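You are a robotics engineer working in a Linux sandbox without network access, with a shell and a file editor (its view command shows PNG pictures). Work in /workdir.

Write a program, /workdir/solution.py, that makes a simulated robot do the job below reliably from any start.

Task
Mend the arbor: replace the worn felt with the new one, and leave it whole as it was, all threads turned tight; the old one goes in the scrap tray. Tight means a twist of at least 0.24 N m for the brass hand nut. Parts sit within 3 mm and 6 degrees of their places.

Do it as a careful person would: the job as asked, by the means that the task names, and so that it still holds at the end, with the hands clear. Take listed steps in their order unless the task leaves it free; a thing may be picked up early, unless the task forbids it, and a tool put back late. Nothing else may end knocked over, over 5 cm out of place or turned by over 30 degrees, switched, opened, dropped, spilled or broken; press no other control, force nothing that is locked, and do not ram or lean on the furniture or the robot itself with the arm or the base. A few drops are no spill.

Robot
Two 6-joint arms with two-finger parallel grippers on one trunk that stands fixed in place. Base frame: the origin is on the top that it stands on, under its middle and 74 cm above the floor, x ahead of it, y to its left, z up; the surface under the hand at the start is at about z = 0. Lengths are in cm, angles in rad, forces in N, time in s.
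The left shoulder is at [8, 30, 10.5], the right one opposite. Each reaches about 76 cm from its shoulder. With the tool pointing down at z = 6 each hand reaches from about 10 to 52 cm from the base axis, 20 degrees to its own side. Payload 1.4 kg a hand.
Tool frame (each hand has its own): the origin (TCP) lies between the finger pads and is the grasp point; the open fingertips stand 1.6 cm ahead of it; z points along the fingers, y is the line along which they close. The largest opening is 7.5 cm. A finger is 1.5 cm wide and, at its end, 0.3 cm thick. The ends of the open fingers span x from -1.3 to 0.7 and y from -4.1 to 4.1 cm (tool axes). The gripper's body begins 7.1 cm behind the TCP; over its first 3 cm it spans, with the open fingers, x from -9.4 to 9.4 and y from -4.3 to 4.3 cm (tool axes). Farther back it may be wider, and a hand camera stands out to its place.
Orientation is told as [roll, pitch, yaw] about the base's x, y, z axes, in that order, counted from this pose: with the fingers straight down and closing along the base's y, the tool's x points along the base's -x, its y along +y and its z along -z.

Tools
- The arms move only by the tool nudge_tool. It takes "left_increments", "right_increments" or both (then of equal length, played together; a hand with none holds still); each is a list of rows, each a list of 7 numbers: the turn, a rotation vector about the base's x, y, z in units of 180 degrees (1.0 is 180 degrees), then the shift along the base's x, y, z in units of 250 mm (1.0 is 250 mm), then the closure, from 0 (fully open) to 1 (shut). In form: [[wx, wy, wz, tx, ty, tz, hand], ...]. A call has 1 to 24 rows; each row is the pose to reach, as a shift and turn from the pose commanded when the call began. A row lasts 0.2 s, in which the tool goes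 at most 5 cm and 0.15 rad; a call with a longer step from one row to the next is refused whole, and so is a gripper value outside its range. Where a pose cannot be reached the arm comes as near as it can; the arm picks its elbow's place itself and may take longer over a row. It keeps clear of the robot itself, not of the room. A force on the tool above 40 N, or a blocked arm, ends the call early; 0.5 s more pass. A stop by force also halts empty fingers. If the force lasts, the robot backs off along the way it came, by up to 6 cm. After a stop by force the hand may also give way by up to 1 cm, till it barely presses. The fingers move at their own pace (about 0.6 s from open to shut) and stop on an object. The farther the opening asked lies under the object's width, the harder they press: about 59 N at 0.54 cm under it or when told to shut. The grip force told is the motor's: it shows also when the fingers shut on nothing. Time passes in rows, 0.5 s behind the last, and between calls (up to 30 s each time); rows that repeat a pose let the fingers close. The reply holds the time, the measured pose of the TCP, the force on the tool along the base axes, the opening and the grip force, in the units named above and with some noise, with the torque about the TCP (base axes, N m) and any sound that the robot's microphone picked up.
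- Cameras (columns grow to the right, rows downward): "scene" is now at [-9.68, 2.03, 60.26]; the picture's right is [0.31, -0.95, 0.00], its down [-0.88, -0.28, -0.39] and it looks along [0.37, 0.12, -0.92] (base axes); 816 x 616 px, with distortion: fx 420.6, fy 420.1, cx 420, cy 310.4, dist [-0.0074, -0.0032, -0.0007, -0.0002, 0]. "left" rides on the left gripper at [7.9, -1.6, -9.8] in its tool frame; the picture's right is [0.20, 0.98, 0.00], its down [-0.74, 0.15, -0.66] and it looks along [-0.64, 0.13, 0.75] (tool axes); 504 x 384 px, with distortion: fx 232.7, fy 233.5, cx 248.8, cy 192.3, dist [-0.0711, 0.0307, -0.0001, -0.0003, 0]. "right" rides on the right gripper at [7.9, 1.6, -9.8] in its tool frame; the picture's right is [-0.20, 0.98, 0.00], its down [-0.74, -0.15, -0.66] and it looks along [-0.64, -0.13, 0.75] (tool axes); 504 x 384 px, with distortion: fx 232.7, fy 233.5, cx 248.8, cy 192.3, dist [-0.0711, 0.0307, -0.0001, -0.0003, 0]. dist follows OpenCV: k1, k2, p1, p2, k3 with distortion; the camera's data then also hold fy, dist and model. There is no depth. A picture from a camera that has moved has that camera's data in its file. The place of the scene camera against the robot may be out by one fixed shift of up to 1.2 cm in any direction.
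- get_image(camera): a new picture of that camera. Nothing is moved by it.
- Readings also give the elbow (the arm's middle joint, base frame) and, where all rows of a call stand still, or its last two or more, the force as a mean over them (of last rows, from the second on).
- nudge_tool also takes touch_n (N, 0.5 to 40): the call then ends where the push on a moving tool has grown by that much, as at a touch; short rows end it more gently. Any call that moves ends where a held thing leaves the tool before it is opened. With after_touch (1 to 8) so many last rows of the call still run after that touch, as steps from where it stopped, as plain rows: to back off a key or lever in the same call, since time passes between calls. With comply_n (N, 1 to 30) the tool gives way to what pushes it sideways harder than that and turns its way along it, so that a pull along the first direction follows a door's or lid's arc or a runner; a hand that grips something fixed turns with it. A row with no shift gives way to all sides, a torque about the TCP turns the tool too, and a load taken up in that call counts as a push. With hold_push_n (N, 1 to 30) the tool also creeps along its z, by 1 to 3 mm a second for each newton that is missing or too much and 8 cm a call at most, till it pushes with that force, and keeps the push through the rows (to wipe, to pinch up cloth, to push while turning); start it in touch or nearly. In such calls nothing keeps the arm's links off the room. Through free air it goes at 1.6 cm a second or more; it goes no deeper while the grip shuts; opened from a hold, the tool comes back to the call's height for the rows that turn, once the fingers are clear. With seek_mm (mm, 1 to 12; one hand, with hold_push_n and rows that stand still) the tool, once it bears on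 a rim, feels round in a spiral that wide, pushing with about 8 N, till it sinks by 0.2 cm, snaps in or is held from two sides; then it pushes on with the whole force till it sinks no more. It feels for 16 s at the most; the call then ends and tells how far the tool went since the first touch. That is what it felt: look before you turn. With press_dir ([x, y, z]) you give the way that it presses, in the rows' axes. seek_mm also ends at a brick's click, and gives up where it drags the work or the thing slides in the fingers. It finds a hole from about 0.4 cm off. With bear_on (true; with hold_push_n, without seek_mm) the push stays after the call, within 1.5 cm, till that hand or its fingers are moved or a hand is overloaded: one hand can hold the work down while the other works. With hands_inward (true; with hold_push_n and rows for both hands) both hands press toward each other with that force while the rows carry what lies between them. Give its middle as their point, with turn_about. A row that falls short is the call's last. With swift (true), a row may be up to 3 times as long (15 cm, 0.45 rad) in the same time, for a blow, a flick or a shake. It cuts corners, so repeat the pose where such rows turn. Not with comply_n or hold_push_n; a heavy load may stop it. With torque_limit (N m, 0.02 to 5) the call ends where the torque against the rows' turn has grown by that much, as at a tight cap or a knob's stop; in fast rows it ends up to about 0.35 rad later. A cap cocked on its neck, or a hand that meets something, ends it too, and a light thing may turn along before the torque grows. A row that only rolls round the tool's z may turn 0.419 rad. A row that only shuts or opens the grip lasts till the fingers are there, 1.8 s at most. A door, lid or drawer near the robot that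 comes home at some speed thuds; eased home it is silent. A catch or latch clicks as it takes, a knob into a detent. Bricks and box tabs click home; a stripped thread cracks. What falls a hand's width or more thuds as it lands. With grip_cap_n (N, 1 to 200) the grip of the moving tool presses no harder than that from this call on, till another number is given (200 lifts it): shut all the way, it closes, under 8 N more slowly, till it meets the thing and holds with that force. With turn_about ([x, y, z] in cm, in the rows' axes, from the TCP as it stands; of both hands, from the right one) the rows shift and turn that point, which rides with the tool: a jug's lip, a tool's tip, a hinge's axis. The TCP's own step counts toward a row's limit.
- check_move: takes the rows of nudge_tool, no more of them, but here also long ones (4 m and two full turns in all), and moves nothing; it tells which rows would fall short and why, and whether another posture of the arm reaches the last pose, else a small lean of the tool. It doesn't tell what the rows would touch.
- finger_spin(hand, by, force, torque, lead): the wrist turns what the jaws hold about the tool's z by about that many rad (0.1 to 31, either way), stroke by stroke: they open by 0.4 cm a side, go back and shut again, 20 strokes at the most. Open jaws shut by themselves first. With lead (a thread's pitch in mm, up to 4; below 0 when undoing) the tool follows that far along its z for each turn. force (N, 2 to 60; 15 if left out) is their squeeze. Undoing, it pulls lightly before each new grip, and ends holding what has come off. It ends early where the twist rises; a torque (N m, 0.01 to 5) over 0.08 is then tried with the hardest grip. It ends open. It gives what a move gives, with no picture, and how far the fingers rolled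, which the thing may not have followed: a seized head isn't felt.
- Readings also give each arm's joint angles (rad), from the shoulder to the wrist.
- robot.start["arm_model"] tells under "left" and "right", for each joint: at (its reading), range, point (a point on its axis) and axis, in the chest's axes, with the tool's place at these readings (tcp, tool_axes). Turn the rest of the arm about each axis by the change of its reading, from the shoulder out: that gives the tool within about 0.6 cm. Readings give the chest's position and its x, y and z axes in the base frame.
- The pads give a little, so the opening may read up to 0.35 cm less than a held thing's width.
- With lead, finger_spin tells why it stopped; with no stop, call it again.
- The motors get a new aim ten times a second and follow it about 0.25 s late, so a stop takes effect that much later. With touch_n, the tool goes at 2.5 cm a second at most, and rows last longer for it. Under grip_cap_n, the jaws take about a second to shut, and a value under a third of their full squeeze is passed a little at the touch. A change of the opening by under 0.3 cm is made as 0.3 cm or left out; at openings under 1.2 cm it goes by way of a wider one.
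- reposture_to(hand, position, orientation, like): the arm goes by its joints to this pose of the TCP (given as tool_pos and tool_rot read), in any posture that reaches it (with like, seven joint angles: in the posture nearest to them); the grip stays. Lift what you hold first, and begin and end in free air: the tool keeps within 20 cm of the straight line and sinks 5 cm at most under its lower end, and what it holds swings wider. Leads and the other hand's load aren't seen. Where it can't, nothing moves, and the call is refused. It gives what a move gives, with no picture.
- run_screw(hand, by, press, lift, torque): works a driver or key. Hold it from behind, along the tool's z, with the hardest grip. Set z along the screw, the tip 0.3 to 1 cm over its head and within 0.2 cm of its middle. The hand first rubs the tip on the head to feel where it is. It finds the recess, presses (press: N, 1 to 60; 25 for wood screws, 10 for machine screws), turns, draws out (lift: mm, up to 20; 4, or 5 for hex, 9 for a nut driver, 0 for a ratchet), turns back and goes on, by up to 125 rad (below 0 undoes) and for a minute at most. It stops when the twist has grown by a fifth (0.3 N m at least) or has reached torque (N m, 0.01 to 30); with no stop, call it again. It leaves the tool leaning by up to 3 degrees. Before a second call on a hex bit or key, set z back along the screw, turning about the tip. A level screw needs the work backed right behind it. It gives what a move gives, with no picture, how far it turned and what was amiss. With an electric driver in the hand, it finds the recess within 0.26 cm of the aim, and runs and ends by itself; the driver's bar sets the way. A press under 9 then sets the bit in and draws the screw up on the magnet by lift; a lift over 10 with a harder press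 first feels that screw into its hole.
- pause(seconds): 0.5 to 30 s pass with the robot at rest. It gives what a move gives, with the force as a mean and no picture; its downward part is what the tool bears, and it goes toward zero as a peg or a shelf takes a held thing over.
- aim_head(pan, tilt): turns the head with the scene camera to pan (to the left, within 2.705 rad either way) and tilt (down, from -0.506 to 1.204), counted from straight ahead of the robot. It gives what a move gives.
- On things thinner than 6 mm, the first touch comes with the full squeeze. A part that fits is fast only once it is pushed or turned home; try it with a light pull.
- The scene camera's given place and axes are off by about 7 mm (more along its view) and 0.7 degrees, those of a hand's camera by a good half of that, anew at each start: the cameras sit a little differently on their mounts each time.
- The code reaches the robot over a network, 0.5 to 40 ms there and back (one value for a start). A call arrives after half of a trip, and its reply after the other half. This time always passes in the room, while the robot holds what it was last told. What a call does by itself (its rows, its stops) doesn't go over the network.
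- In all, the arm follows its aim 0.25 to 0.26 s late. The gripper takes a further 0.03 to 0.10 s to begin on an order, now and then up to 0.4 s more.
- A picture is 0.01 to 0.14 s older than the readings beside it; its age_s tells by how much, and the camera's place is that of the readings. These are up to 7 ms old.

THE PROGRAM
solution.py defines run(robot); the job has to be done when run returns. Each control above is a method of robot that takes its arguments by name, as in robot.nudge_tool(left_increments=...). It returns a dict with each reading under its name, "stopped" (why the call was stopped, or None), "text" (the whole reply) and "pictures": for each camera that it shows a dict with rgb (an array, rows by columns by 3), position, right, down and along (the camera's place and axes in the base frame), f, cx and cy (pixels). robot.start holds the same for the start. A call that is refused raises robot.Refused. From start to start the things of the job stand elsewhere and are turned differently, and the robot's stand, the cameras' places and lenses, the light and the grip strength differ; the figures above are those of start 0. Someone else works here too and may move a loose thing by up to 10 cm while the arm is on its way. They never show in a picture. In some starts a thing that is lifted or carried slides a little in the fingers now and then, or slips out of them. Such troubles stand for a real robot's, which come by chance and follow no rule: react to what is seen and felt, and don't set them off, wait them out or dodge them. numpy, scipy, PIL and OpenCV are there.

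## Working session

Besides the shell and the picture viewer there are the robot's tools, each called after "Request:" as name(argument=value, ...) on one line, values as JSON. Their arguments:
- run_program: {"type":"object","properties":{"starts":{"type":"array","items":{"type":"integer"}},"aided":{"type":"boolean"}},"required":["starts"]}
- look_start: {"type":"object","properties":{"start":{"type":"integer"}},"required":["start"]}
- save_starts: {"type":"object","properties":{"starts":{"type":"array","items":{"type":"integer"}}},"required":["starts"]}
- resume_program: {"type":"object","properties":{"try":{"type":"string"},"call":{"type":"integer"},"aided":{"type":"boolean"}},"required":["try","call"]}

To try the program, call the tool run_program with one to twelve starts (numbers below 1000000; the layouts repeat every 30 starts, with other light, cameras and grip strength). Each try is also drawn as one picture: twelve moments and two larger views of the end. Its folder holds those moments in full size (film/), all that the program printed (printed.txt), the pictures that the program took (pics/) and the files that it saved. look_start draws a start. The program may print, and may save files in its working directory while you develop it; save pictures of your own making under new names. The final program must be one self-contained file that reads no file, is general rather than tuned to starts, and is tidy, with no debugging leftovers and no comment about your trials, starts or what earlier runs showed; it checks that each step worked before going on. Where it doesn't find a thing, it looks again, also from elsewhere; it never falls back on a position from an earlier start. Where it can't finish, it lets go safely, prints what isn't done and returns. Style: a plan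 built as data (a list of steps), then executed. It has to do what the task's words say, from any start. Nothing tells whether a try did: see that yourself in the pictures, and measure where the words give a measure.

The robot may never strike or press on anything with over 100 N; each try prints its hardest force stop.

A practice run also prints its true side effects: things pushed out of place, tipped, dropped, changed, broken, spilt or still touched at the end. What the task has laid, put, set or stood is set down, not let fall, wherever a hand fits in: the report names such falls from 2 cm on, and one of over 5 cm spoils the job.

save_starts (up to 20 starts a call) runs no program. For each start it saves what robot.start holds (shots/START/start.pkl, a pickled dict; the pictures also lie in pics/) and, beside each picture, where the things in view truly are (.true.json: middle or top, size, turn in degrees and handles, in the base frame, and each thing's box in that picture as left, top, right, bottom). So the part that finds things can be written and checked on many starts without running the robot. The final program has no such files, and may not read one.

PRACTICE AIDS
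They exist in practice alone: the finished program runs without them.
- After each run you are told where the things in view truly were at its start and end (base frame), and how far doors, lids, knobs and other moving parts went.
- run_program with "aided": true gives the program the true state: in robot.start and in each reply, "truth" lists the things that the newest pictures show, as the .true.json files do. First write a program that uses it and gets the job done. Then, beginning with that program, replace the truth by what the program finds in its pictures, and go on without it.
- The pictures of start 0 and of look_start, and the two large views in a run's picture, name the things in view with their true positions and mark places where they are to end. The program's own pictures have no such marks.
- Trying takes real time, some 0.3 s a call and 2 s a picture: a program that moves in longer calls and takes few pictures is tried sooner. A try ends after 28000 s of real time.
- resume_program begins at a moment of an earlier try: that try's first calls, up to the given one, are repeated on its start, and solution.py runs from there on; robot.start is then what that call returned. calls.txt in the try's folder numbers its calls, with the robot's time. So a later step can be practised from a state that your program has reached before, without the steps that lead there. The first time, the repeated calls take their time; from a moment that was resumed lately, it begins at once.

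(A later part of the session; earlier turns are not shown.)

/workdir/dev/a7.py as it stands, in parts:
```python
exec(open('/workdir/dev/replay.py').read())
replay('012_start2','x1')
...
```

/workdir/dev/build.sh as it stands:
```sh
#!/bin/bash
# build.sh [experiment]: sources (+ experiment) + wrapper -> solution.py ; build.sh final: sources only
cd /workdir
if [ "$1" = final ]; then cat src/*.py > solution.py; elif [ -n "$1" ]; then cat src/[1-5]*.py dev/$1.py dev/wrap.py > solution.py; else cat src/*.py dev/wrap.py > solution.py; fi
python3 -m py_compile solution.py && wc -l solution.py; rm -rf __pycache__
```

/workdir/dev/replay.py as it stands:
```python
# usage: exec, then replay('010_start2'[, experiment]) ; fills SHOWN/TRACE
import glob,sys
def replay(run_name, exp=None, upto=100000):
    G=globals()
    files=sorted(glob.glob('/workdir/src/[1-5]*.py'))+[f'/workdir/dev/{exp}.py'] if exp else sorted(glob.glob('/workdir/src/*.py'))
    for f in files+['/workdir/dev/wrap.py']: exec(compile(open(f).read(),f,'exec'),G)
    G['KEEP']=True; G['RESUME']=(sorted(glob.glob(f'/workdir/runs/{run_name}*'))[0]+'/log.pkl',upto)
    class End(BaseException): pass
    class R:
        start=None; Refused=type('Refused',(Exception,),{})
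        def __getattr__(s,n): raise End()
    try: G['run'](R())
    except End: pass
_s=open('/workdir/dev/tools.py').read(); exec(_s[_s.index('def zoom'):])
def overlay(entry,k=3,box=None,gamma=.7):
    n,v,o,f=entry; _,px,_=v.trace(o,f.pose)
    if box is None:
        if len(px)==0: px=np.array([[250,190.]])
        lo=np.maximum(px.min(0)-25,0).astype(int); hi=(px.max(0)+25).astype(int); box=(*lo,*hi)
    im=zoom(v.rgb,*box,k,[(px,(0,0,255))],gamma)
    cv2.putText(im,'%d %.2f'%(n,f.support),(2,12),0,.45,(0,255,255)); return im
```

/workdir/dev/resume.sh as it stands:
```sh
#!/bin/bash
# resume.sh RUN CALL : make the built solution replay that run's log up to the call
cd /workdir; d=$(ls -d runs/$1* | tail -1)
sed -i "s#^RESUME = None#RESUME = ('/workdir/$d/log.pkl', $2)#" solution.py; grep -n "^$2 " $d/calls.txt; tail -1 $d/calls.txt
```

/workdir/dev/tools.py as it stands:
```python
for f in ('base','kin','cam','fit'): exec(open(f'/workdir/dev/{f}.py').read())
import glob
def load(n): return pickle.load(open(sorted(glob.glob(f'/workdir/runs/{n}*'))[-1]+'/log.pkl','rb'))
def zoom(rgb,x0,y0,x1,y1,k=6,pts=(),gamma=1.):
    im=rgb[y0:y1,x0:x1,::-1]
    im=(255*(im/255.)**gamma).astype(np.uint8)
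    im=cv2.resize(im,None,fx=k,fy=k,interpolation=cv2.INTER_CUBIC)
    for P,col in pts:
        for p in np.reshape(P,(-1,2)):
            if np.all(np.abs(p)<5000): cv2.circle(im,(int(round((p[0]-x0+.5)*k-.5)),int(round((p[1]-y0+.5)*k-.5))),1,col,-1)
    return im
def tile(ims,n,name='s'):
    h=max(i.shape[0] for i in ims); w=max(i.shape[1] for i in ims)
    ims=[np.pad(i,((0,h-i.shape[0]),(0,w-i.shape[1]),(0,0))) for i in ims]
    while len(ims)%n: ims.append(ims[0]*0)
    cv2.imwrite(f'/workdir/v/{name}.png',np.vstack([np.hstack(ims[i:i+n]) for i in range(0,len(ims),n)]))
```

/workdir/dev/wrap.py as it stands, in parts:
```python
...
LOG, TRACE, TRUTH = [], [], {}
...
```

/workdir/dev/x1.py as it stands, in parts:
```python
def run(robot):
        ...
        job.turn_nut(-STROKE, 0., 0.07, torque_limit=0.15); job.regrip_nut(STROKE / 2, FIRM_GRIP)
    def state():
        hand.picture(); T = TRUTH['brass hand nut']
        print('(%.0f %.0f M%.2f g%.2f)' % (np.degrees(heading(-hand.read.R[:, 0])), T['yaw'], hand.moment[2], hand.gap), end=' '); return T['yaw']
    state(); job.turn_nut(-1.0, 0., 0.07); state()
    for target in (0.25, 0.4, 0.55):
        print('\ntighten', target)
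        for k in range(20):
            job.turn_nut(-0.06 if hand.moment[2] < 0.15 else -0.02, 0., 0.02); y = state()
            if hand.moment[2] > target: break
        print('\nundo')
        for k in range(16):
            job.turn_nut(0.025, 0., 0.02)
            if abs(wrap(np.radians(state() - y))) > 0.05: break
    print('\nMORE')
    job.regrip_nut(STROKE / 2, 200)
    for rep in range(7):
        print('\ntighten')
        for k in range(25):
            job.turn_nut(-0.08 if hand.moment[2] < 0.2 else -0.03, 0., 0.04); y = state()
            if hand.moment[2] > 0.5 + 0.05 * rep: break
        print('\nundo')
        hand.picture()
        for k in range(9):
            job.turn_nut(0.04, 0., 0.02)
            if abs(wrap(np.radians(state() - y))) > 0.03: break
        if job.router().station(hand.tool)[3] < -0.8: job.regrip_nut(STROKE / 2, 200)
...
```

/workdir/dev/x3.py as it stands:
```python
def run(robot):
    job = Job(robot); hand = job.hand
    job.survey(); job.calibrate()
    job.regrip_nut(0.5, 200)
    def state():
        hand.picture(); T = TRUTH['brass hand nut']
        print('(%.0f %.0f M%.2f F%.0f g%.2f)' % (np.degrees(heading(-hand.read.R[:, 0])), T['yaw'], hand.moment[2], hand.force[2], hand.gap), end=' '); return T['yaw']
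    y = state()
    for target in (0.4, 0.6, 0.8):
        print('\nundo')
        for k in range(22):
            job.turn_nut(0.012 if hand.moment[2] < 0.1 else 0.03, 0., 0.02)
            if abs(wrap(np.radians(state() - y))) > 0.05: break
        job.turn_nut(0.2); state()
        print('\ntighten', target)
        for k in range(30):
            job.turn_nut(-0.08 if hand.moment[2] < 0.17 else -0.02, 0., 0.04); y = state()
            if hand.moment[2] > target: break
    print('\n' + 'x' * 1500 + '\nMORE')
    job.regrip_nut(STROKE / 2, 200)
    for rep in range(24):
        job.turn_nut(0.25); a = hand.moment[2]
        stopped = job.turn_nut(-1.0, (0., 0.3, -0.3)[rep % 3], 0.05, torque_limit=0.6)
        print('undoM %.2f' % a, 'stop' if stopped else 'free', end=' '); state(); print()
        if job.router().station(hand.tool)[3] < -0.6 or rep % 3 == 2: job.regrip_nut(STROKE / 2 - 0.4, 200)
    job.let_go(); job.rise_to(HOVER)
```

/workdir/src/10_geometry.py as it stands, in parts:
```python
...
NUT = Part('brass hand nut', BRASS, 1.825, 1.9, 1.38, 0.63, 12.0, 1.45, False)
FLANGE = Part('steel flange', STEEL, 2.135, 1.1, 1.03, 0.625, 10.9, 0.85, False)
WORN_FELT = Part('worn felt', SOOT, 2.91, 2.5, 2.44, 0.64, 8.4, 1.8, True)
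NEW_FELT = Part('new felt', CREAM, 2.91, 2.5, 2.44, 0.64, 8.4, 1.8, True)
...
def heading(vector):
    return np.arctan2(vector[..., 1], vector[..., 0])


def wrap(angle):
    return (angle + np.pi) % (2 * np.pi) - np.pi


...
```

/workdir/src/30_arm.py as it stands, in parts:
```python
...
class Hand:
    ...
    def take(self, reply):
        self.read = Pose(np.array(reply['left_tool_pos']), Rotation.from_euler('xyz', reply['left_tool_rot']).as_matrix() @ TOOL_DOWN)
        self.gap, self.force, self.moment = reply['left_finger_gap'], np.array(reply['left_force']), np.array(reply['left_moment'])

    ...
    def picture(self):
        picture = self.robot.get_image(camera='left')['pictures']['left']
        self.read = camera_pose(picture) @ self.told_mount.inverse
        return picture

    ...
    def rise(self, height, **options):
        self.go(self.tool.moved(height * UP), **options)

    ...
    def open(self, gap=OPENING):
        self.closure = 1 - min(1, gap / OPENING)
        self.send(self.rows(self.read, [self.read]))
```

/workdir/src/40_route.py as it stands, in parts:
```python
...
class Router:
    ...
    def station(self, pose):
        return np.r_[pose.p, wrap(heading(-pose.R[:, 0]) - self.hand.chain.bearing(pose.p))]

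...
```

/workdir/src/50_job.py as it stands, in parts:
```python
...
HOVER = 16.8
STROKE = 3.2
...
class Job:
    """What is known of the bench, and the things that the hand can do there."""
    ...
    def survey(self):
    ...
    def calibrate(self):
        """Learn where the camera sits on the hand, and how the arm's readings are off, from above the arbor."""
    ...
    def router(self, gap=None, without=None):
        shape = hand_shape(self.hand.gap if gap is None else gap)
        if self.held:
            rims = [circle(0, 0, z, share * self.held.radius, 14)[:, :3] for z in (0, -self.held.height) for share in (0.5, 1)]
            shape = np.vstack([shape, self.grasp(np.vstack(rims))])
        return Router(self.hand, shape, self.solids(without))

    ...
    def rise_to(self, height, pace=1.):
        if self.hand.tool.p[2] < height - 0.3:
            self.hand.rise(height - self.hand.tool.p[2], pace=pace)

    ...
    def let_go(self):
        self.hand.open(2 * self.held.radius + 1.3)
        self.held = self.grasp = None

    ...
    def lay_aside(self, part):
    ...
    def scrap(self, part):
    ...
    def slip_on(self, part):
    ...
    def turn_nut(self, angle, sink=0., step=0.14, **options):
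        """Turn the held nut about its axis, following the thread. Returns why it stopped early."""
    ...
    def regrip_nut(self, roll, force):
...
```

Request:
resume_program(try="021_start2", call=237, aided=true)

```text
start 2: the program ran to its end; ended at 237 s after 117 calls; force stops 0; side effects: none; picture: runs/022_start2/film.png
truly, at the start (base frame, cm): new felt middle [25.6, 18.8, 1.3], turned -44.0 degrees; steel flange middle [19.0, 7.0, 11.5], turned -90.0 degrees; brass hand nut middle [19.0, 7.0, 12.9], turned -90.0 degrees; worn felt middle [19.0, 7.0, 9.7], turned -90.0 degrees; tray top [15.0, -10.0, 0.4], turned -90.0 degrees; gauge holder middle [23.0, 50.0, 2.4], turned -90.0 degrees; black clamp knob middle [9.0, 45.0, 1.1], turned 90.0 degrees; leaflet middle [45.6, 4.5, 13.3], turned -90.0 degrees; blue gauge arm middle [10.4, 53.0, 1.2], turned -86.0 degrees; scrap tray middle [15.0, -10.0, 1.5], turned -90.0 degrees; leaflet middle [41.9, 68.0, 13.3], turned -90.0 degrees; granite gauge stand middle [18.0, 68.0, 9.1], turned -90.0 degrees
truly, at the end (base frame, cm): new felt middle [25.6, 18.8, 1.3], turned -44.0 degrees; steel flange middle [19.0, 7.0, 11.4], turned -91.0 degrees; brass hand nut middle [19.0, 7.0, 12.9], turned 148.0 degrees; worn felt middle [19.0, 7.0, 9.6], turned -91.0 degrees; tray top [15.0, -10.0, 0.4], turned -90.0 degrees; scrap tray middle [15.0, -10.0, 1.5], turned -90.0 degrees; leaflet middle [45.6, 4.5, 13.3], turned -90.0 degrees; black clamp knob middle [9.0, 45.0, 1.1], turned 90.0 degrees
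xxxxxxxxxxxxxxxxxxxxxxxxxxxxxxxxxxxxxxxxxxxxxxxxxxxxxxxxxxxxxxxxxxxxxxxxxxxxxxxxxxxxxxxxxxxxxxxxxxxxxxxxxxxxxxxxxxxxxxxxxxxxxxxxxxxxxxxxxxxxxxxxxxxxxxxxxxxxxxxxxxxxxxxxxxxxxxxxxxxxxxxxxxxxxxxxxxxxxxxxxxxxxxxxxxxxxxxxxxxxxxxxxxxxxxxxxxxxxxxxxxxxxxxxxxxxxxxxxxxxxxxxxxxxxxxxxxxxxxxxxxxxxxxxxxxxxxxxxxxxxxxxxxxxxxxxxxxxxxxxxxxxxxxxxxxxxxxxxxxxxxxxxxxxxxxxxxxxxxxxxxxxxxxxxxxxxxxxxxxxxxxxxxxxxxxxxxxxxxxxxxxxxxxxxxxxxxxxxxxxxxxxxxxxxxxxxxxxxxxxxxxxxxxxxxxxxxxxxxxxxxxxxxxxxxxxxxxxxxxxxxxxxxxxxxxxxxxxxxxxxxxxxxxxxxxxxxxxxxxxxxxxxxxxxxxxxxxxxxxxxxxxxxxxxxxxxxxxxxxxxxxxxxxxxxxxxxxxxxxxxxxxxxxxxxxxxxxxxxxxxxxxxxxxxxxxxxxxxxxxxxxxxxxxxxxxxxxxxxxxxxxxxxxxxxxxxxxxxxxxxxxxxxxxxxxxxxxxxxxxxxxxxxxxxxxxxxxxxxxxxxxxxxxxxxxxxxxxxxxxxxxxxxxxxxxxxxxxxxxxxxxxxxxxxxxxxxxxxxxxxxxxxxxxxxxxxxxxxxxxxxxxxxxxxxxxxxxxxxxxxxxxxxxxxxxxxxxxxxxxxxxxxxxxxxxxxxxxxxxxxxxxxxxxxxxxxxxxxxxxxxxxxxxxxxxxxxxxxxxxxxxxxxxxxxxxxxxxxxxxxxxxxxxxxxxxxxxxxxxxxxxxxxxxxxxxxxxxxxxxxxxxxxxxxxxxxxxxxxxxxxxxxxxxxxxxxxxxxxxxxxxxxxxxxxxxxxxxxxxxxxxxxxxxxxxxxxxxxxxxxxxxxxxxxxxxxxxxxxxxxxxxxxxxxxxxxxxxxxxxxxxxxxxxxxxxxxxxxxxxxxxxxxxxxxxxxxxxxxxxxxxxxxxxxxxxxxxxxxxxxxxxxxxxxxxxxxxxxxxxxxxxxxxxxxxxxxxxxxxxxxxxxxxxxxxxxxxxxxxxxxxxxxxxxxxxxxxxxxxxxxxxxxxxxxxxxxxxxxxxxxxxxxxxxxxxxxxxxxxxxxxxxxxxxxxxxxxxxxxxxxxxxxxxxxxxxxxxxxxxxxxxxxxxxxxxxxxxxxxxxxxxxxxxxxxxxxxxxxxxxxxxxxxxxxxxxxxxxxxxxxxxxxxxxxxxxxxxxxxxxxxxxxxxxxxxxxxxxxxxxxxxxxxxxxxxxxxxxxxxxxxxxxxxxxxxxxxxxxxxxxxxxxxxxxxxxxxxxxxxxxxxxxxxxx
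MORE
undoM -0.21 stop (40 149 M0.18 F0 g3.43) 
undoM -0.86 stop (39 148 M0.09 F1 g3.39) 
undoM -0.93 stop (38 148 M0.03 F-0 g3.39) 
undoM -0.28 stop (10 149 M0.07 F0 g3.39) 
undoM -1.03 stop (8 148 M0.01 F0 g3.39) 
undoM -0.83 stop (8 148 M0.06 F0 g3.39) 
undoM -0.80 stop (9 148 M-0.09 F-1 g3.43) 
undoM -1.08 stop (9 148 M0.05 F1 g3.43) 
undoM -0.98 stop (9 148 M-0.01 F1 g3.43) 
undoM -0.90 stop (10 148 M0.01 F1 g3.43) 
undoM -0.92 stop (9 148 M0.00 F0 g3.43) 
undoM -1.09 stop (9 148 M0.05 F-0 g3.43) 
undoM -0.77 stop (9 148 M0.09 F-0 g3.39) 
undoM -0.85 stop (8 148 M0.03 F2 g3.39) 
undoM -0.82 stop (7 148 M0.11 F-6 g3.43) 
undoM -0.83 stop (9 148 M-0.03 F3 g3.43) 
undoM -0.98 stop (9 148 M0.06 F1 g3.43) 
undoM -0.92 stop (9 148 M0.06 F-1 g3.43) 
undoM -0.89 stop (10 148 M-0.17 F0 g3.43) 
undoM -0.95 stop (9 148 M-0.03 F-0 g3.43) 
undoM -0.93 stop (10 148 M-0.01 F-0 g3.43) 
undoM -0.80 stop (10 148 M0.03 F1 g3.43) 
undoM -0.99 stop (9 148 M-0.02 F1 g3.43) 
undoM -0.94 stop (9 148 M0.07 F0 g3.43) 
calls 355 real 207 cpu 5 troubles []
```

```bash
cd /workdir; python3 - <<'EOF'
s=open('dev/x3.py').read()
s=s.replace("    print('\\n' + 'x' * 1500 + '\\nMORE')\n","")
s=s.replace("    job = Job(robot); hand = job.hand\n","    job = Job(robot); hand = job.hand\n    def print(*a, **k):\n        if len(LOG) > 352: sys.stdout.write(' '.join(map(str, a)) + k.get('end', '\\n'))\n")
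s=s[:s.index("    job.let_go(); job.rise_to(HOVER)")]+'''    for rep in range(12):
        job.regrip_nut(0.2, 200)
        job.turn_nut(1.4); state(); 
        stopped = job.turn_nut(-2.4, 0., (0.14, 0.1, 0.05)[rep % 3], **({'torque_limit': 0.6} if rep < 6 else {}))
        print('stop' if stopped else 'free', end=' '); state(); print([l for l in LOG[-2][2]['text'].split('\\n') if 'heard' in l])
    job.let_go(); job.rise_to(HOVER)
'''
open('dev/x3.py','w').write(s)
EOF
dev/build.sh x3; dev/resume.sh 022 352; tail -3 runs/022_start2/calls.txt
```

```text
1249 solution.py
352:352 235.2 s nudge_tool
354 237.3 s nudge_tool
352 235.2 s nudge_tool
353 236.2 s nudge_tool
354 237.3 s nudge_tool
```

Request:
resume_program(try="022_start2", call=352, aided=true)

```text
start 2: the program ran to its end; ended at 258 s after 15 calls; force stops 0; side effects: none; picture: runs/023_start2/film.png
truly, at the start (base frame, cm): new felt middle [25.6, 18.8, 1.3], turned -44.0 degrees; steel flange middle [19.0, 7.0, 11.5], turned -90.0 degrees; brass hand nut middle [19.0, 7.0, 12.9], turned -90.0 degrees; worn felt middle [19.0, 7.0, 9.7], turned -90.0 degrees; tray top [15.0, -10.0, 0.4], turned -90.0 degrees; gauge holder middle [23.0, 50.0, 2.4], turned -90.0 degrees; black clamp knob middle [9.0, 45.0, 1.1], turned 90.0 degrees; leaflet middle [45.6, 4.5, 13.3], turned -90.0 degrees; blue gauge arm middle [10.4, 53.0, 1.2], turned -86.0 degrees; scrap tray middle [15.0, -10.0, 1.5], turned -90.0 degrees; leaflet middle [41.9, 68.0, 13.3], turned -90.0 degrees; granite gauge stand middle [18.0, 68.0, 9.1], turned -90.0 degrees
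truly, at the end (base frame, cm): new felt middle [25.6, 18.8, 1.3], turned -44.0 degrees; steel flange middle [19.0, 7.0, 11.4], turned -91.0 degrees; brass hand nut middle [19.0, 7.0, 12.9], turned 148.0 degrees; worn felt middle [19.0, 7.0, 9.6], turned -91.0 degrees; tray top [15.0, -10.0, 0.4], turned -90.0 degrees; scrap tray middle [15.0, -10.0, 1.5], turned -90.0 degrees; leaflet middle [45.6, 4.5, 13.3], turned -90.0 degrees; black clamp knob middle [9.0, 45.0, 1.1], turned 90.0 degrees; gauge holder middle [23.0, 50.0, 2.4], turned -90.0 degrees
(20 148 M-0.85 F0 g3.47) stop (9 148 M-0.05 F1 g3.39) []
adings[first + 1:first + 1 + self.ROWS]), **options)
  File "solution.py", line 600, in send
    raise Slip('the part slipped out of the fingers')
<run_path>.Slip: the part slipped out of the fingers

calls 368 real 42 cpu 6 troubles ['TROUBLE in turn_nut the part slipped out of the fingers []']
```

```bash
cd /workdir; grep -A30 "#352 " runs/023_start2/trace.txt | cut -c1-330 | sed 's/^ *//' | head -32
```

```text
#352 t235 n1 d [0. 0. 0.] w0.00 -> [18.87  6.68 14.23] yaw0.057 F [-1.2, 1.8, 0.0] Mz 0.15 gap 3.47
regrip_nut 0.20 200
#353 t241 n1 d [0. 0. 0.] w0.00 -> [18.84  6.67 14.29] yaw0.063 F [-0.2, -1.0, -0.9] Mz 0.04 gap 4.95
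#354 t243 n8 d [ 0.14  0.02 -0.1 ] w-1.01 -> [19.07  6.82 14.21] yaw-0.948 F [-1.7, 3.6, -2.1] Mz 0.07 gap 4.95
#355 pic left
arbor [-0.07 -0.05  0.06] tilt[-0.1 -0.1] [(0.84, 261)] tool [17.94  6.4  14.05]
gauge 13.88 [(0.97, 116)]
#356 t244 n1 d [-0.03 -0.21  0.04] w0.00 -> [18.97  6.54 14.17] yaw-0.948 F [-0.7, 2.0, -0.4] Mz -0.02 gap 4.95
#357 t245 n1 d [0. 0. 0.] w0.00 -> [19.03  6.55 14.27] yaw-0.939 F [0.9, 1.4, 0.3] Mz 0.15 gap 3.43
turn_nut 1.40
#358 t248 n10 d [-0.09 -0.1   0.12] w1.40 -> [19.04  6.72 14.29] yaw0.349 F [1.2, -0.2, 0.2] Mz -0.85 gap 3.47
#359 pic left
turn_nut -2.40 0.00 0.14
#360 t249 n18 d [ 0.19 -0.05 -0.06] w-2.40 -> [19.22  6.72 14.27] yaw0.152 F [0.1, -0.4, 1.4] Mz -0.05 gap 3.39 stopped in row 4 (left hand): the torque grew by the amount asked; the commanded pose is now the measured one
turn_nut = stopped in row 4 (left hand): the torque grew by the amount asked; the commanded pose is now the measured one
#361 pic left
regrip_nut 0.20 200
#362 t250 n1 d [0. 0. 0.] w0.00 -> [19.18  6.68 14.28] yaw0.152 F [1.3, 0.5, -0.1] Mz -0.02 gap 4.91
#363 t252 n8 d [-0.21  0.   -0.04] w-1.10 -> [18.93  6.77 14.22] yaw-0.943 F [-0.4, 1.5, -0.1] Mz 0.05 gap 4.91
#364 pic left
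arbor [-0.06 -0.06  0.07] tilt[-0.1 -0.1] [(0.88, 259)] tool [17.82  6.36 14.06]
gauge 13.88 [(0.96, 116)]
#365 t253 n1 d [ 0.08 -0.18  0.03] w-0.00 -> [19.02  6.54 14.28] yaw-0.948 F [-0.1, 1.8, -0.6] Mz -0.01 gap 4.91
#366 t255 n1 d [0. 0. 0.] w0.00 -> [19.04  6.58 14.37] yaw-0.943 F [0.3, 0.7, 0.2] Mz 0.17 gap 3.43
turn_nut 1.40
#367 t258 n10 d [-0.08 -0.1   0.12] w1.40 -> [21.41  8.05 14.23] yaw0.463 F [0.7, -0.4, 0.2] Mz -0.01 gap 0.0 stopped in row 10 (left hand): the held thing left the tool; the commanded pose is now the measured one
TROUBLE in turn_nut the part slipped out of the fingers []
Traceback (most recent call last):
File "solution.py", line 1244, in run
try: _run(Logged(robot))
~~~~^^^^^^^^^^^^^^^
```

```bash
cd /workdir; python3 - <<'EOF'
s=open('dev/x1b.py').read()
s=s[:s.index("    def state():")]+'''    def state():
        hand.picture(); T = TRUTH['brass hand nut']
        print('(%.0f M%.2f)' % (T['yaw'], hand.moment[2]), end=' '); return T['yaw']
    for rep in range(15):
        step = (0.14, 0.07, 0.03)[rep % 3]; sink = (0., 0.4, -0.4, 0., 0.)[rep // 3]
        print('\\nstep', step, 'sink', sink, end=': ')
        if sink: hand.rise(-sink)
        job.turn_nut(-1.0)
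        stopped = job.turn_nut(-2.1, 0., step, torque_limit=0.15)
        y = state()
        for k in range(14):
            job.turn_nut(-0.025, 0., 0.03)
            if hand.moment[2] > 0.55: break
        y = state()
        print('undo', end=' '); worst = 0
        for k in range(22):
            job.turn_nut(0.025 if hand.moment[2] < 0.2 else 0.05, 0., 0.03); worst = min(worst, hand.moment[2])
            if hand.moment[2] > worst + 0.15 or (k > 7 and worst > -0.2): break
        print('peak', worst, end=' '); state()
        roll = job.router().station(hand.tool)[3]
        job.turn_nut(STROKE / 2 - roll, torque_limit=0.9); state()
        job.regrip_nut(STROKE / 2, 200)
    job.let_go(); job.rise_to(HOVER)
'''
open('dev/x1.py','w').write(s)
EOF
dev/build.sh x1; dev/resume.sh 016 292
```

```text
1259 solution.py
292:292 538.1 s nudge_tool
316 567.1 s nudge_tool
```

Request:
resume_program(try="016_start2", call=292, aided=true)

```text
start 2: the program ran to its end; ended at 573 s after 21 calls; force stops 0; side effects: none; picture: runs/024_start2/film.png
truly, at the start (base frame, cm): new felt middle [25.6, 18.8, 1.3], turned -44.0 degrees; steel flange middle [19.0, 7.0, 11.5], turned -90.0 degrees; brass hand nut middle [19.0, 7.0, 12.9], turned -90.0 degrees; worn felt middle [19.0, 7.0, 9.7], turned -90.0 degrees; tray top [15.0, -10.0, 0.4], turned -90.0 degrees; gauge holder middle [23.0, 50.0, 2.4], turned -90.0 degrees; black clamp knob middle [9.0, 45.0, 1.1], turned 90.0 degrees; leaflet middle [45.6, 4.5, 13.3], turned -90.0 degrees; blue gauge arm middle [10.4, 53.0, 1.2], turned -86.0 degrees; scrap tray middle [15.0, -10.0, 1.5], turned -90.0 degrees; leaflet middle [41.9, 68.0, 13.3], turned -90.0 degrees; granite gauge stand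 middle [18.0, 68.0, 9.1], turned -90.0 degrees
truly, at the end (base frame, cm): new felt middle [19.0, 7.0, 9.6], turned -127.0 degrees; steel flange middle [19.0, 7.0, 11.4], turned -93.0 degrees; brass hand nut middle [19.0, 7.0, 12.9], turned 180.0 degrees; worn felt middle [16.0, -10.4, 1.7], turned -105.0 degrees; tray top [15.0, -10.0, 0.4], turned -90.0 degrees; scrap tray middle [15.0, -10.0, 1.5], turned -90.0 degrees; leaflet middle [45.6, 4.5, 13.3], turned -90.0 degrees; black clamp knob middle [9.0, 45.0, 1.1], turned 90.0 degrees; gauge holder middle [23.0, 50.0, 2.4], turned -90.0 degrees

step 0.14 sink 0.0: (-177 M-0.15) (-177 M0.65) undo peak -0.8 (-176 M-0.64) adings[first + 1:first + 1 + self.ROWS]), **options)
  File "solution.py", line 600, in send
    raise Slip('the part slipped out of the fingers')
<run_path>.Slip: the part slipped out of the fingers

calls 314 real 86 cpu 16 troubles ['TROUBLE in turn_nut the part slipped out of the fingers []']
```

```bash
cd /workdir; python3 - <<'EOF'
s=open('dev/x1.py').read()
s=s[:s.index("    for rep in range(15):")]+'''    def test(sign, limit):
        print('test', sign, end=' '); a = heading(-hand.read.R[:, 0]); ms = []
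        for k in range(8):
            job.turn_nut(sign * 0.02, 0., 0.03); ms.append(hand.moment[2])
            if -sign * hand.moment[2] > limit: break
        print(np.array(ms), 'turned %.1f' % np.degrees(wrap(heading(-hand.read.R[:, 0]) - a)), end=' '); state(); print()
    job.regrip_nut(0., 20)
    r = robot.finger_spin(hand='left', by=6, force=15, torque=0.35, lead=1.75); hand.take(r); job.held = None
    print([l for l in r['text'].split('\\n') if not l.startswith(('right', 'left', 'chest', 'head'))]); state()
    for k in range(3):
        job.regrip_nut(0.3 * k, 200)
        test(1, 0.3 + 0.1 * k); test(-1, 0.45 + 0.1 * k)
    job.let_go(); job.rise_to(HOVER)
'''
open('dev/x1.py','w').write(s)
EOF
dev/build.sh x1; dev/resume.sh 016 292
```

```text
1252 solution.py
292:292 538.1 s nudge_tool
316 567.1 s nudge_tool
```

Request:
resume_program(try="016_start2", call=292, aided=true)

```text
start 2: the program ran to its end; ended at 680 s after 69 calls; force stops 0; side effects: none; picture: runs/025_start2/film.png
truly, at the start (base frame, cm): new felt middle [25.6, 18.8, 1.3], turned -44.0 degrees; steel flange middle [19.0, 7.0, 11.5], turned -90.0 degrees; brass hand nut middle [19.0, 7.0, 12.9], turned -90.0 degrees; worn felt middle [19.0, 7.0, 9.7], turned -90.0 degrees; tray top [15.0, -10.0, 0.4], turned -90.0 degrees; gauge holder middle [23.0, 50.0, 2.4], turned -90.0 degrees; black clamp knob middle [9.0, 45.0, 1.1], turned 90.0 degrees; leaflet middle [45.6, 4.5, 13.3], turned -90.0 degrees; blue gauge arm middle [10.4, 53.0, 1.2], turned -86.0 degrees; scrap tray middle [15.0, -10.0, 1.5], turned -90.0 degrees; leaflet middle [41.9, 68.0, 13.3], turned -90.0 degrees; granite gauge stand middle [18.0, 68.0, 9.1], turned -90.0 degrees
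truly, at the end (base frame, cm): new felt middle [19.0, 7.0, 9.6], turned -128.0 degrees; steel flange middle [19.0, 7.0, 11.4], turned -117.0 degrees; brass hand nut middle [19.0, 7.0, 12.9], turned -100.0 degrees; worn felt middle [16.0, -10.4, 1.7], turned -105.0 degrees; tray top [15.0, -10.0, 0.4], turned -90.0 degrees; scrap tray middle [15.0, -10.0, 1.5], turned -90.0 degrees; leaflet middle [45.6, 4.5, 13.3], turned -90.0 degrees; black clamp knob middle [9.0, 45.0, 1.1], turned 90.0 degrees
['t: 632.1', 'fingers rolled: 1.1', 'strokes: 4']
(-94 M0.01) test 1 [-0.11 -0.15 -0.33] turned 0.7 (-94 M-0.33) 
test -1 [-0.17 -0.05  0.02  0.17  0.29  0.43  0.54] turned -1.6 (-95 M0.54) 
test 1 [-0.1  -0.4  -0.46] turned 0.6 (-94 M-0.46) 
test -1 [-0.27 -0.08  0.08  0.06  0.1   0.15  0.07  0.04] turned -5.1 (-98 M0.04) 
test 1 [-0.07 -0.1  -0.03 -0.13 -0.21 -0.22 -0.29 -0.4 ] turned 6.1 (-97 M-0.40) 
test -1 [-0.32 -0.04  0.08  0.23  0.3   0.43  0.63  0.12] turned -3.7 (-100 M0.12) 
calls 362 real 237 cpu 20 troubles []
```

```bash
cd /workdir; cat > dev/x4.py <<'EOF'


def run(robot):
    job = Job(robot); hand = job.hand
    job.survey(); job.calibrate()
    job.lay_aside(NUT); job.lay_aside(FLANGE); job.scrap(WORN_FELT)
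    job.slip_on(NEW_FELT); job.slip_on(FLANGE)
EOF
python3 - <<'EOF' && echo ok
exec(open('/workdir/dev/replay.py').read())
replay('015_start2','x4')
E=[e for e in SHOWN if e[0]==126]
F=[e for e in SHOWN if e[0]==146]
tile([overlay(E[1],2,(60,60,440,340)),overlay(F[0],3,(130,110,383,297))],2)
EOF
```

```text
calls 192 real 13 cpu 13 troubles []
ok
```

```bash
cd /workdir; ls; ls src dev runs | head -100; wc -l src/*
```

```text
dev
pics
runs
shots
solution.py
src
start0
v
dev:
a1.py
a2.py
a3.py
a4.py
a5.py
a6.py
a7.py
a8.py
a9.py
arborfit.py
base.py
build.sh
cam.py
e1.py
e2.py
e3.py
e4.py
e5.py
e6.py
e7.py
e8.py
fingerfit.py
fingers.pkl
fit.py
kin.py
offs.py
replay.py
resume.sh
sheet.py
sweep.pkl
sweep.py
t2.py
tools.py
wrap.py
x1.py
x1b.py
x2.py
x3.py
x4.py

runs:
003_start2
004_start2
005_start2
006_start2
007_start2
008_start3
009_start1
009_start11
009_start15
009_start27
009_start3
009_start6
010_start2
011_start2
012_start2
013_start2
014_start2
015_start2
016_start2
017_start2
018_start2
019_start2
020_start2
021_start2
022_start2
023_start2
024_start2
025_start2

src:
10_geometry.py
20_vision.py
25_find.py
30_arm.py
40_route.py
50_job.py
  218 src/10_geometry.py
  191 src/20_vision.py
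   51 src/25_find.py
  171 src/30_arm.py
   99 src/40_route.py
  405 src/50_job.py
 1135 total
```

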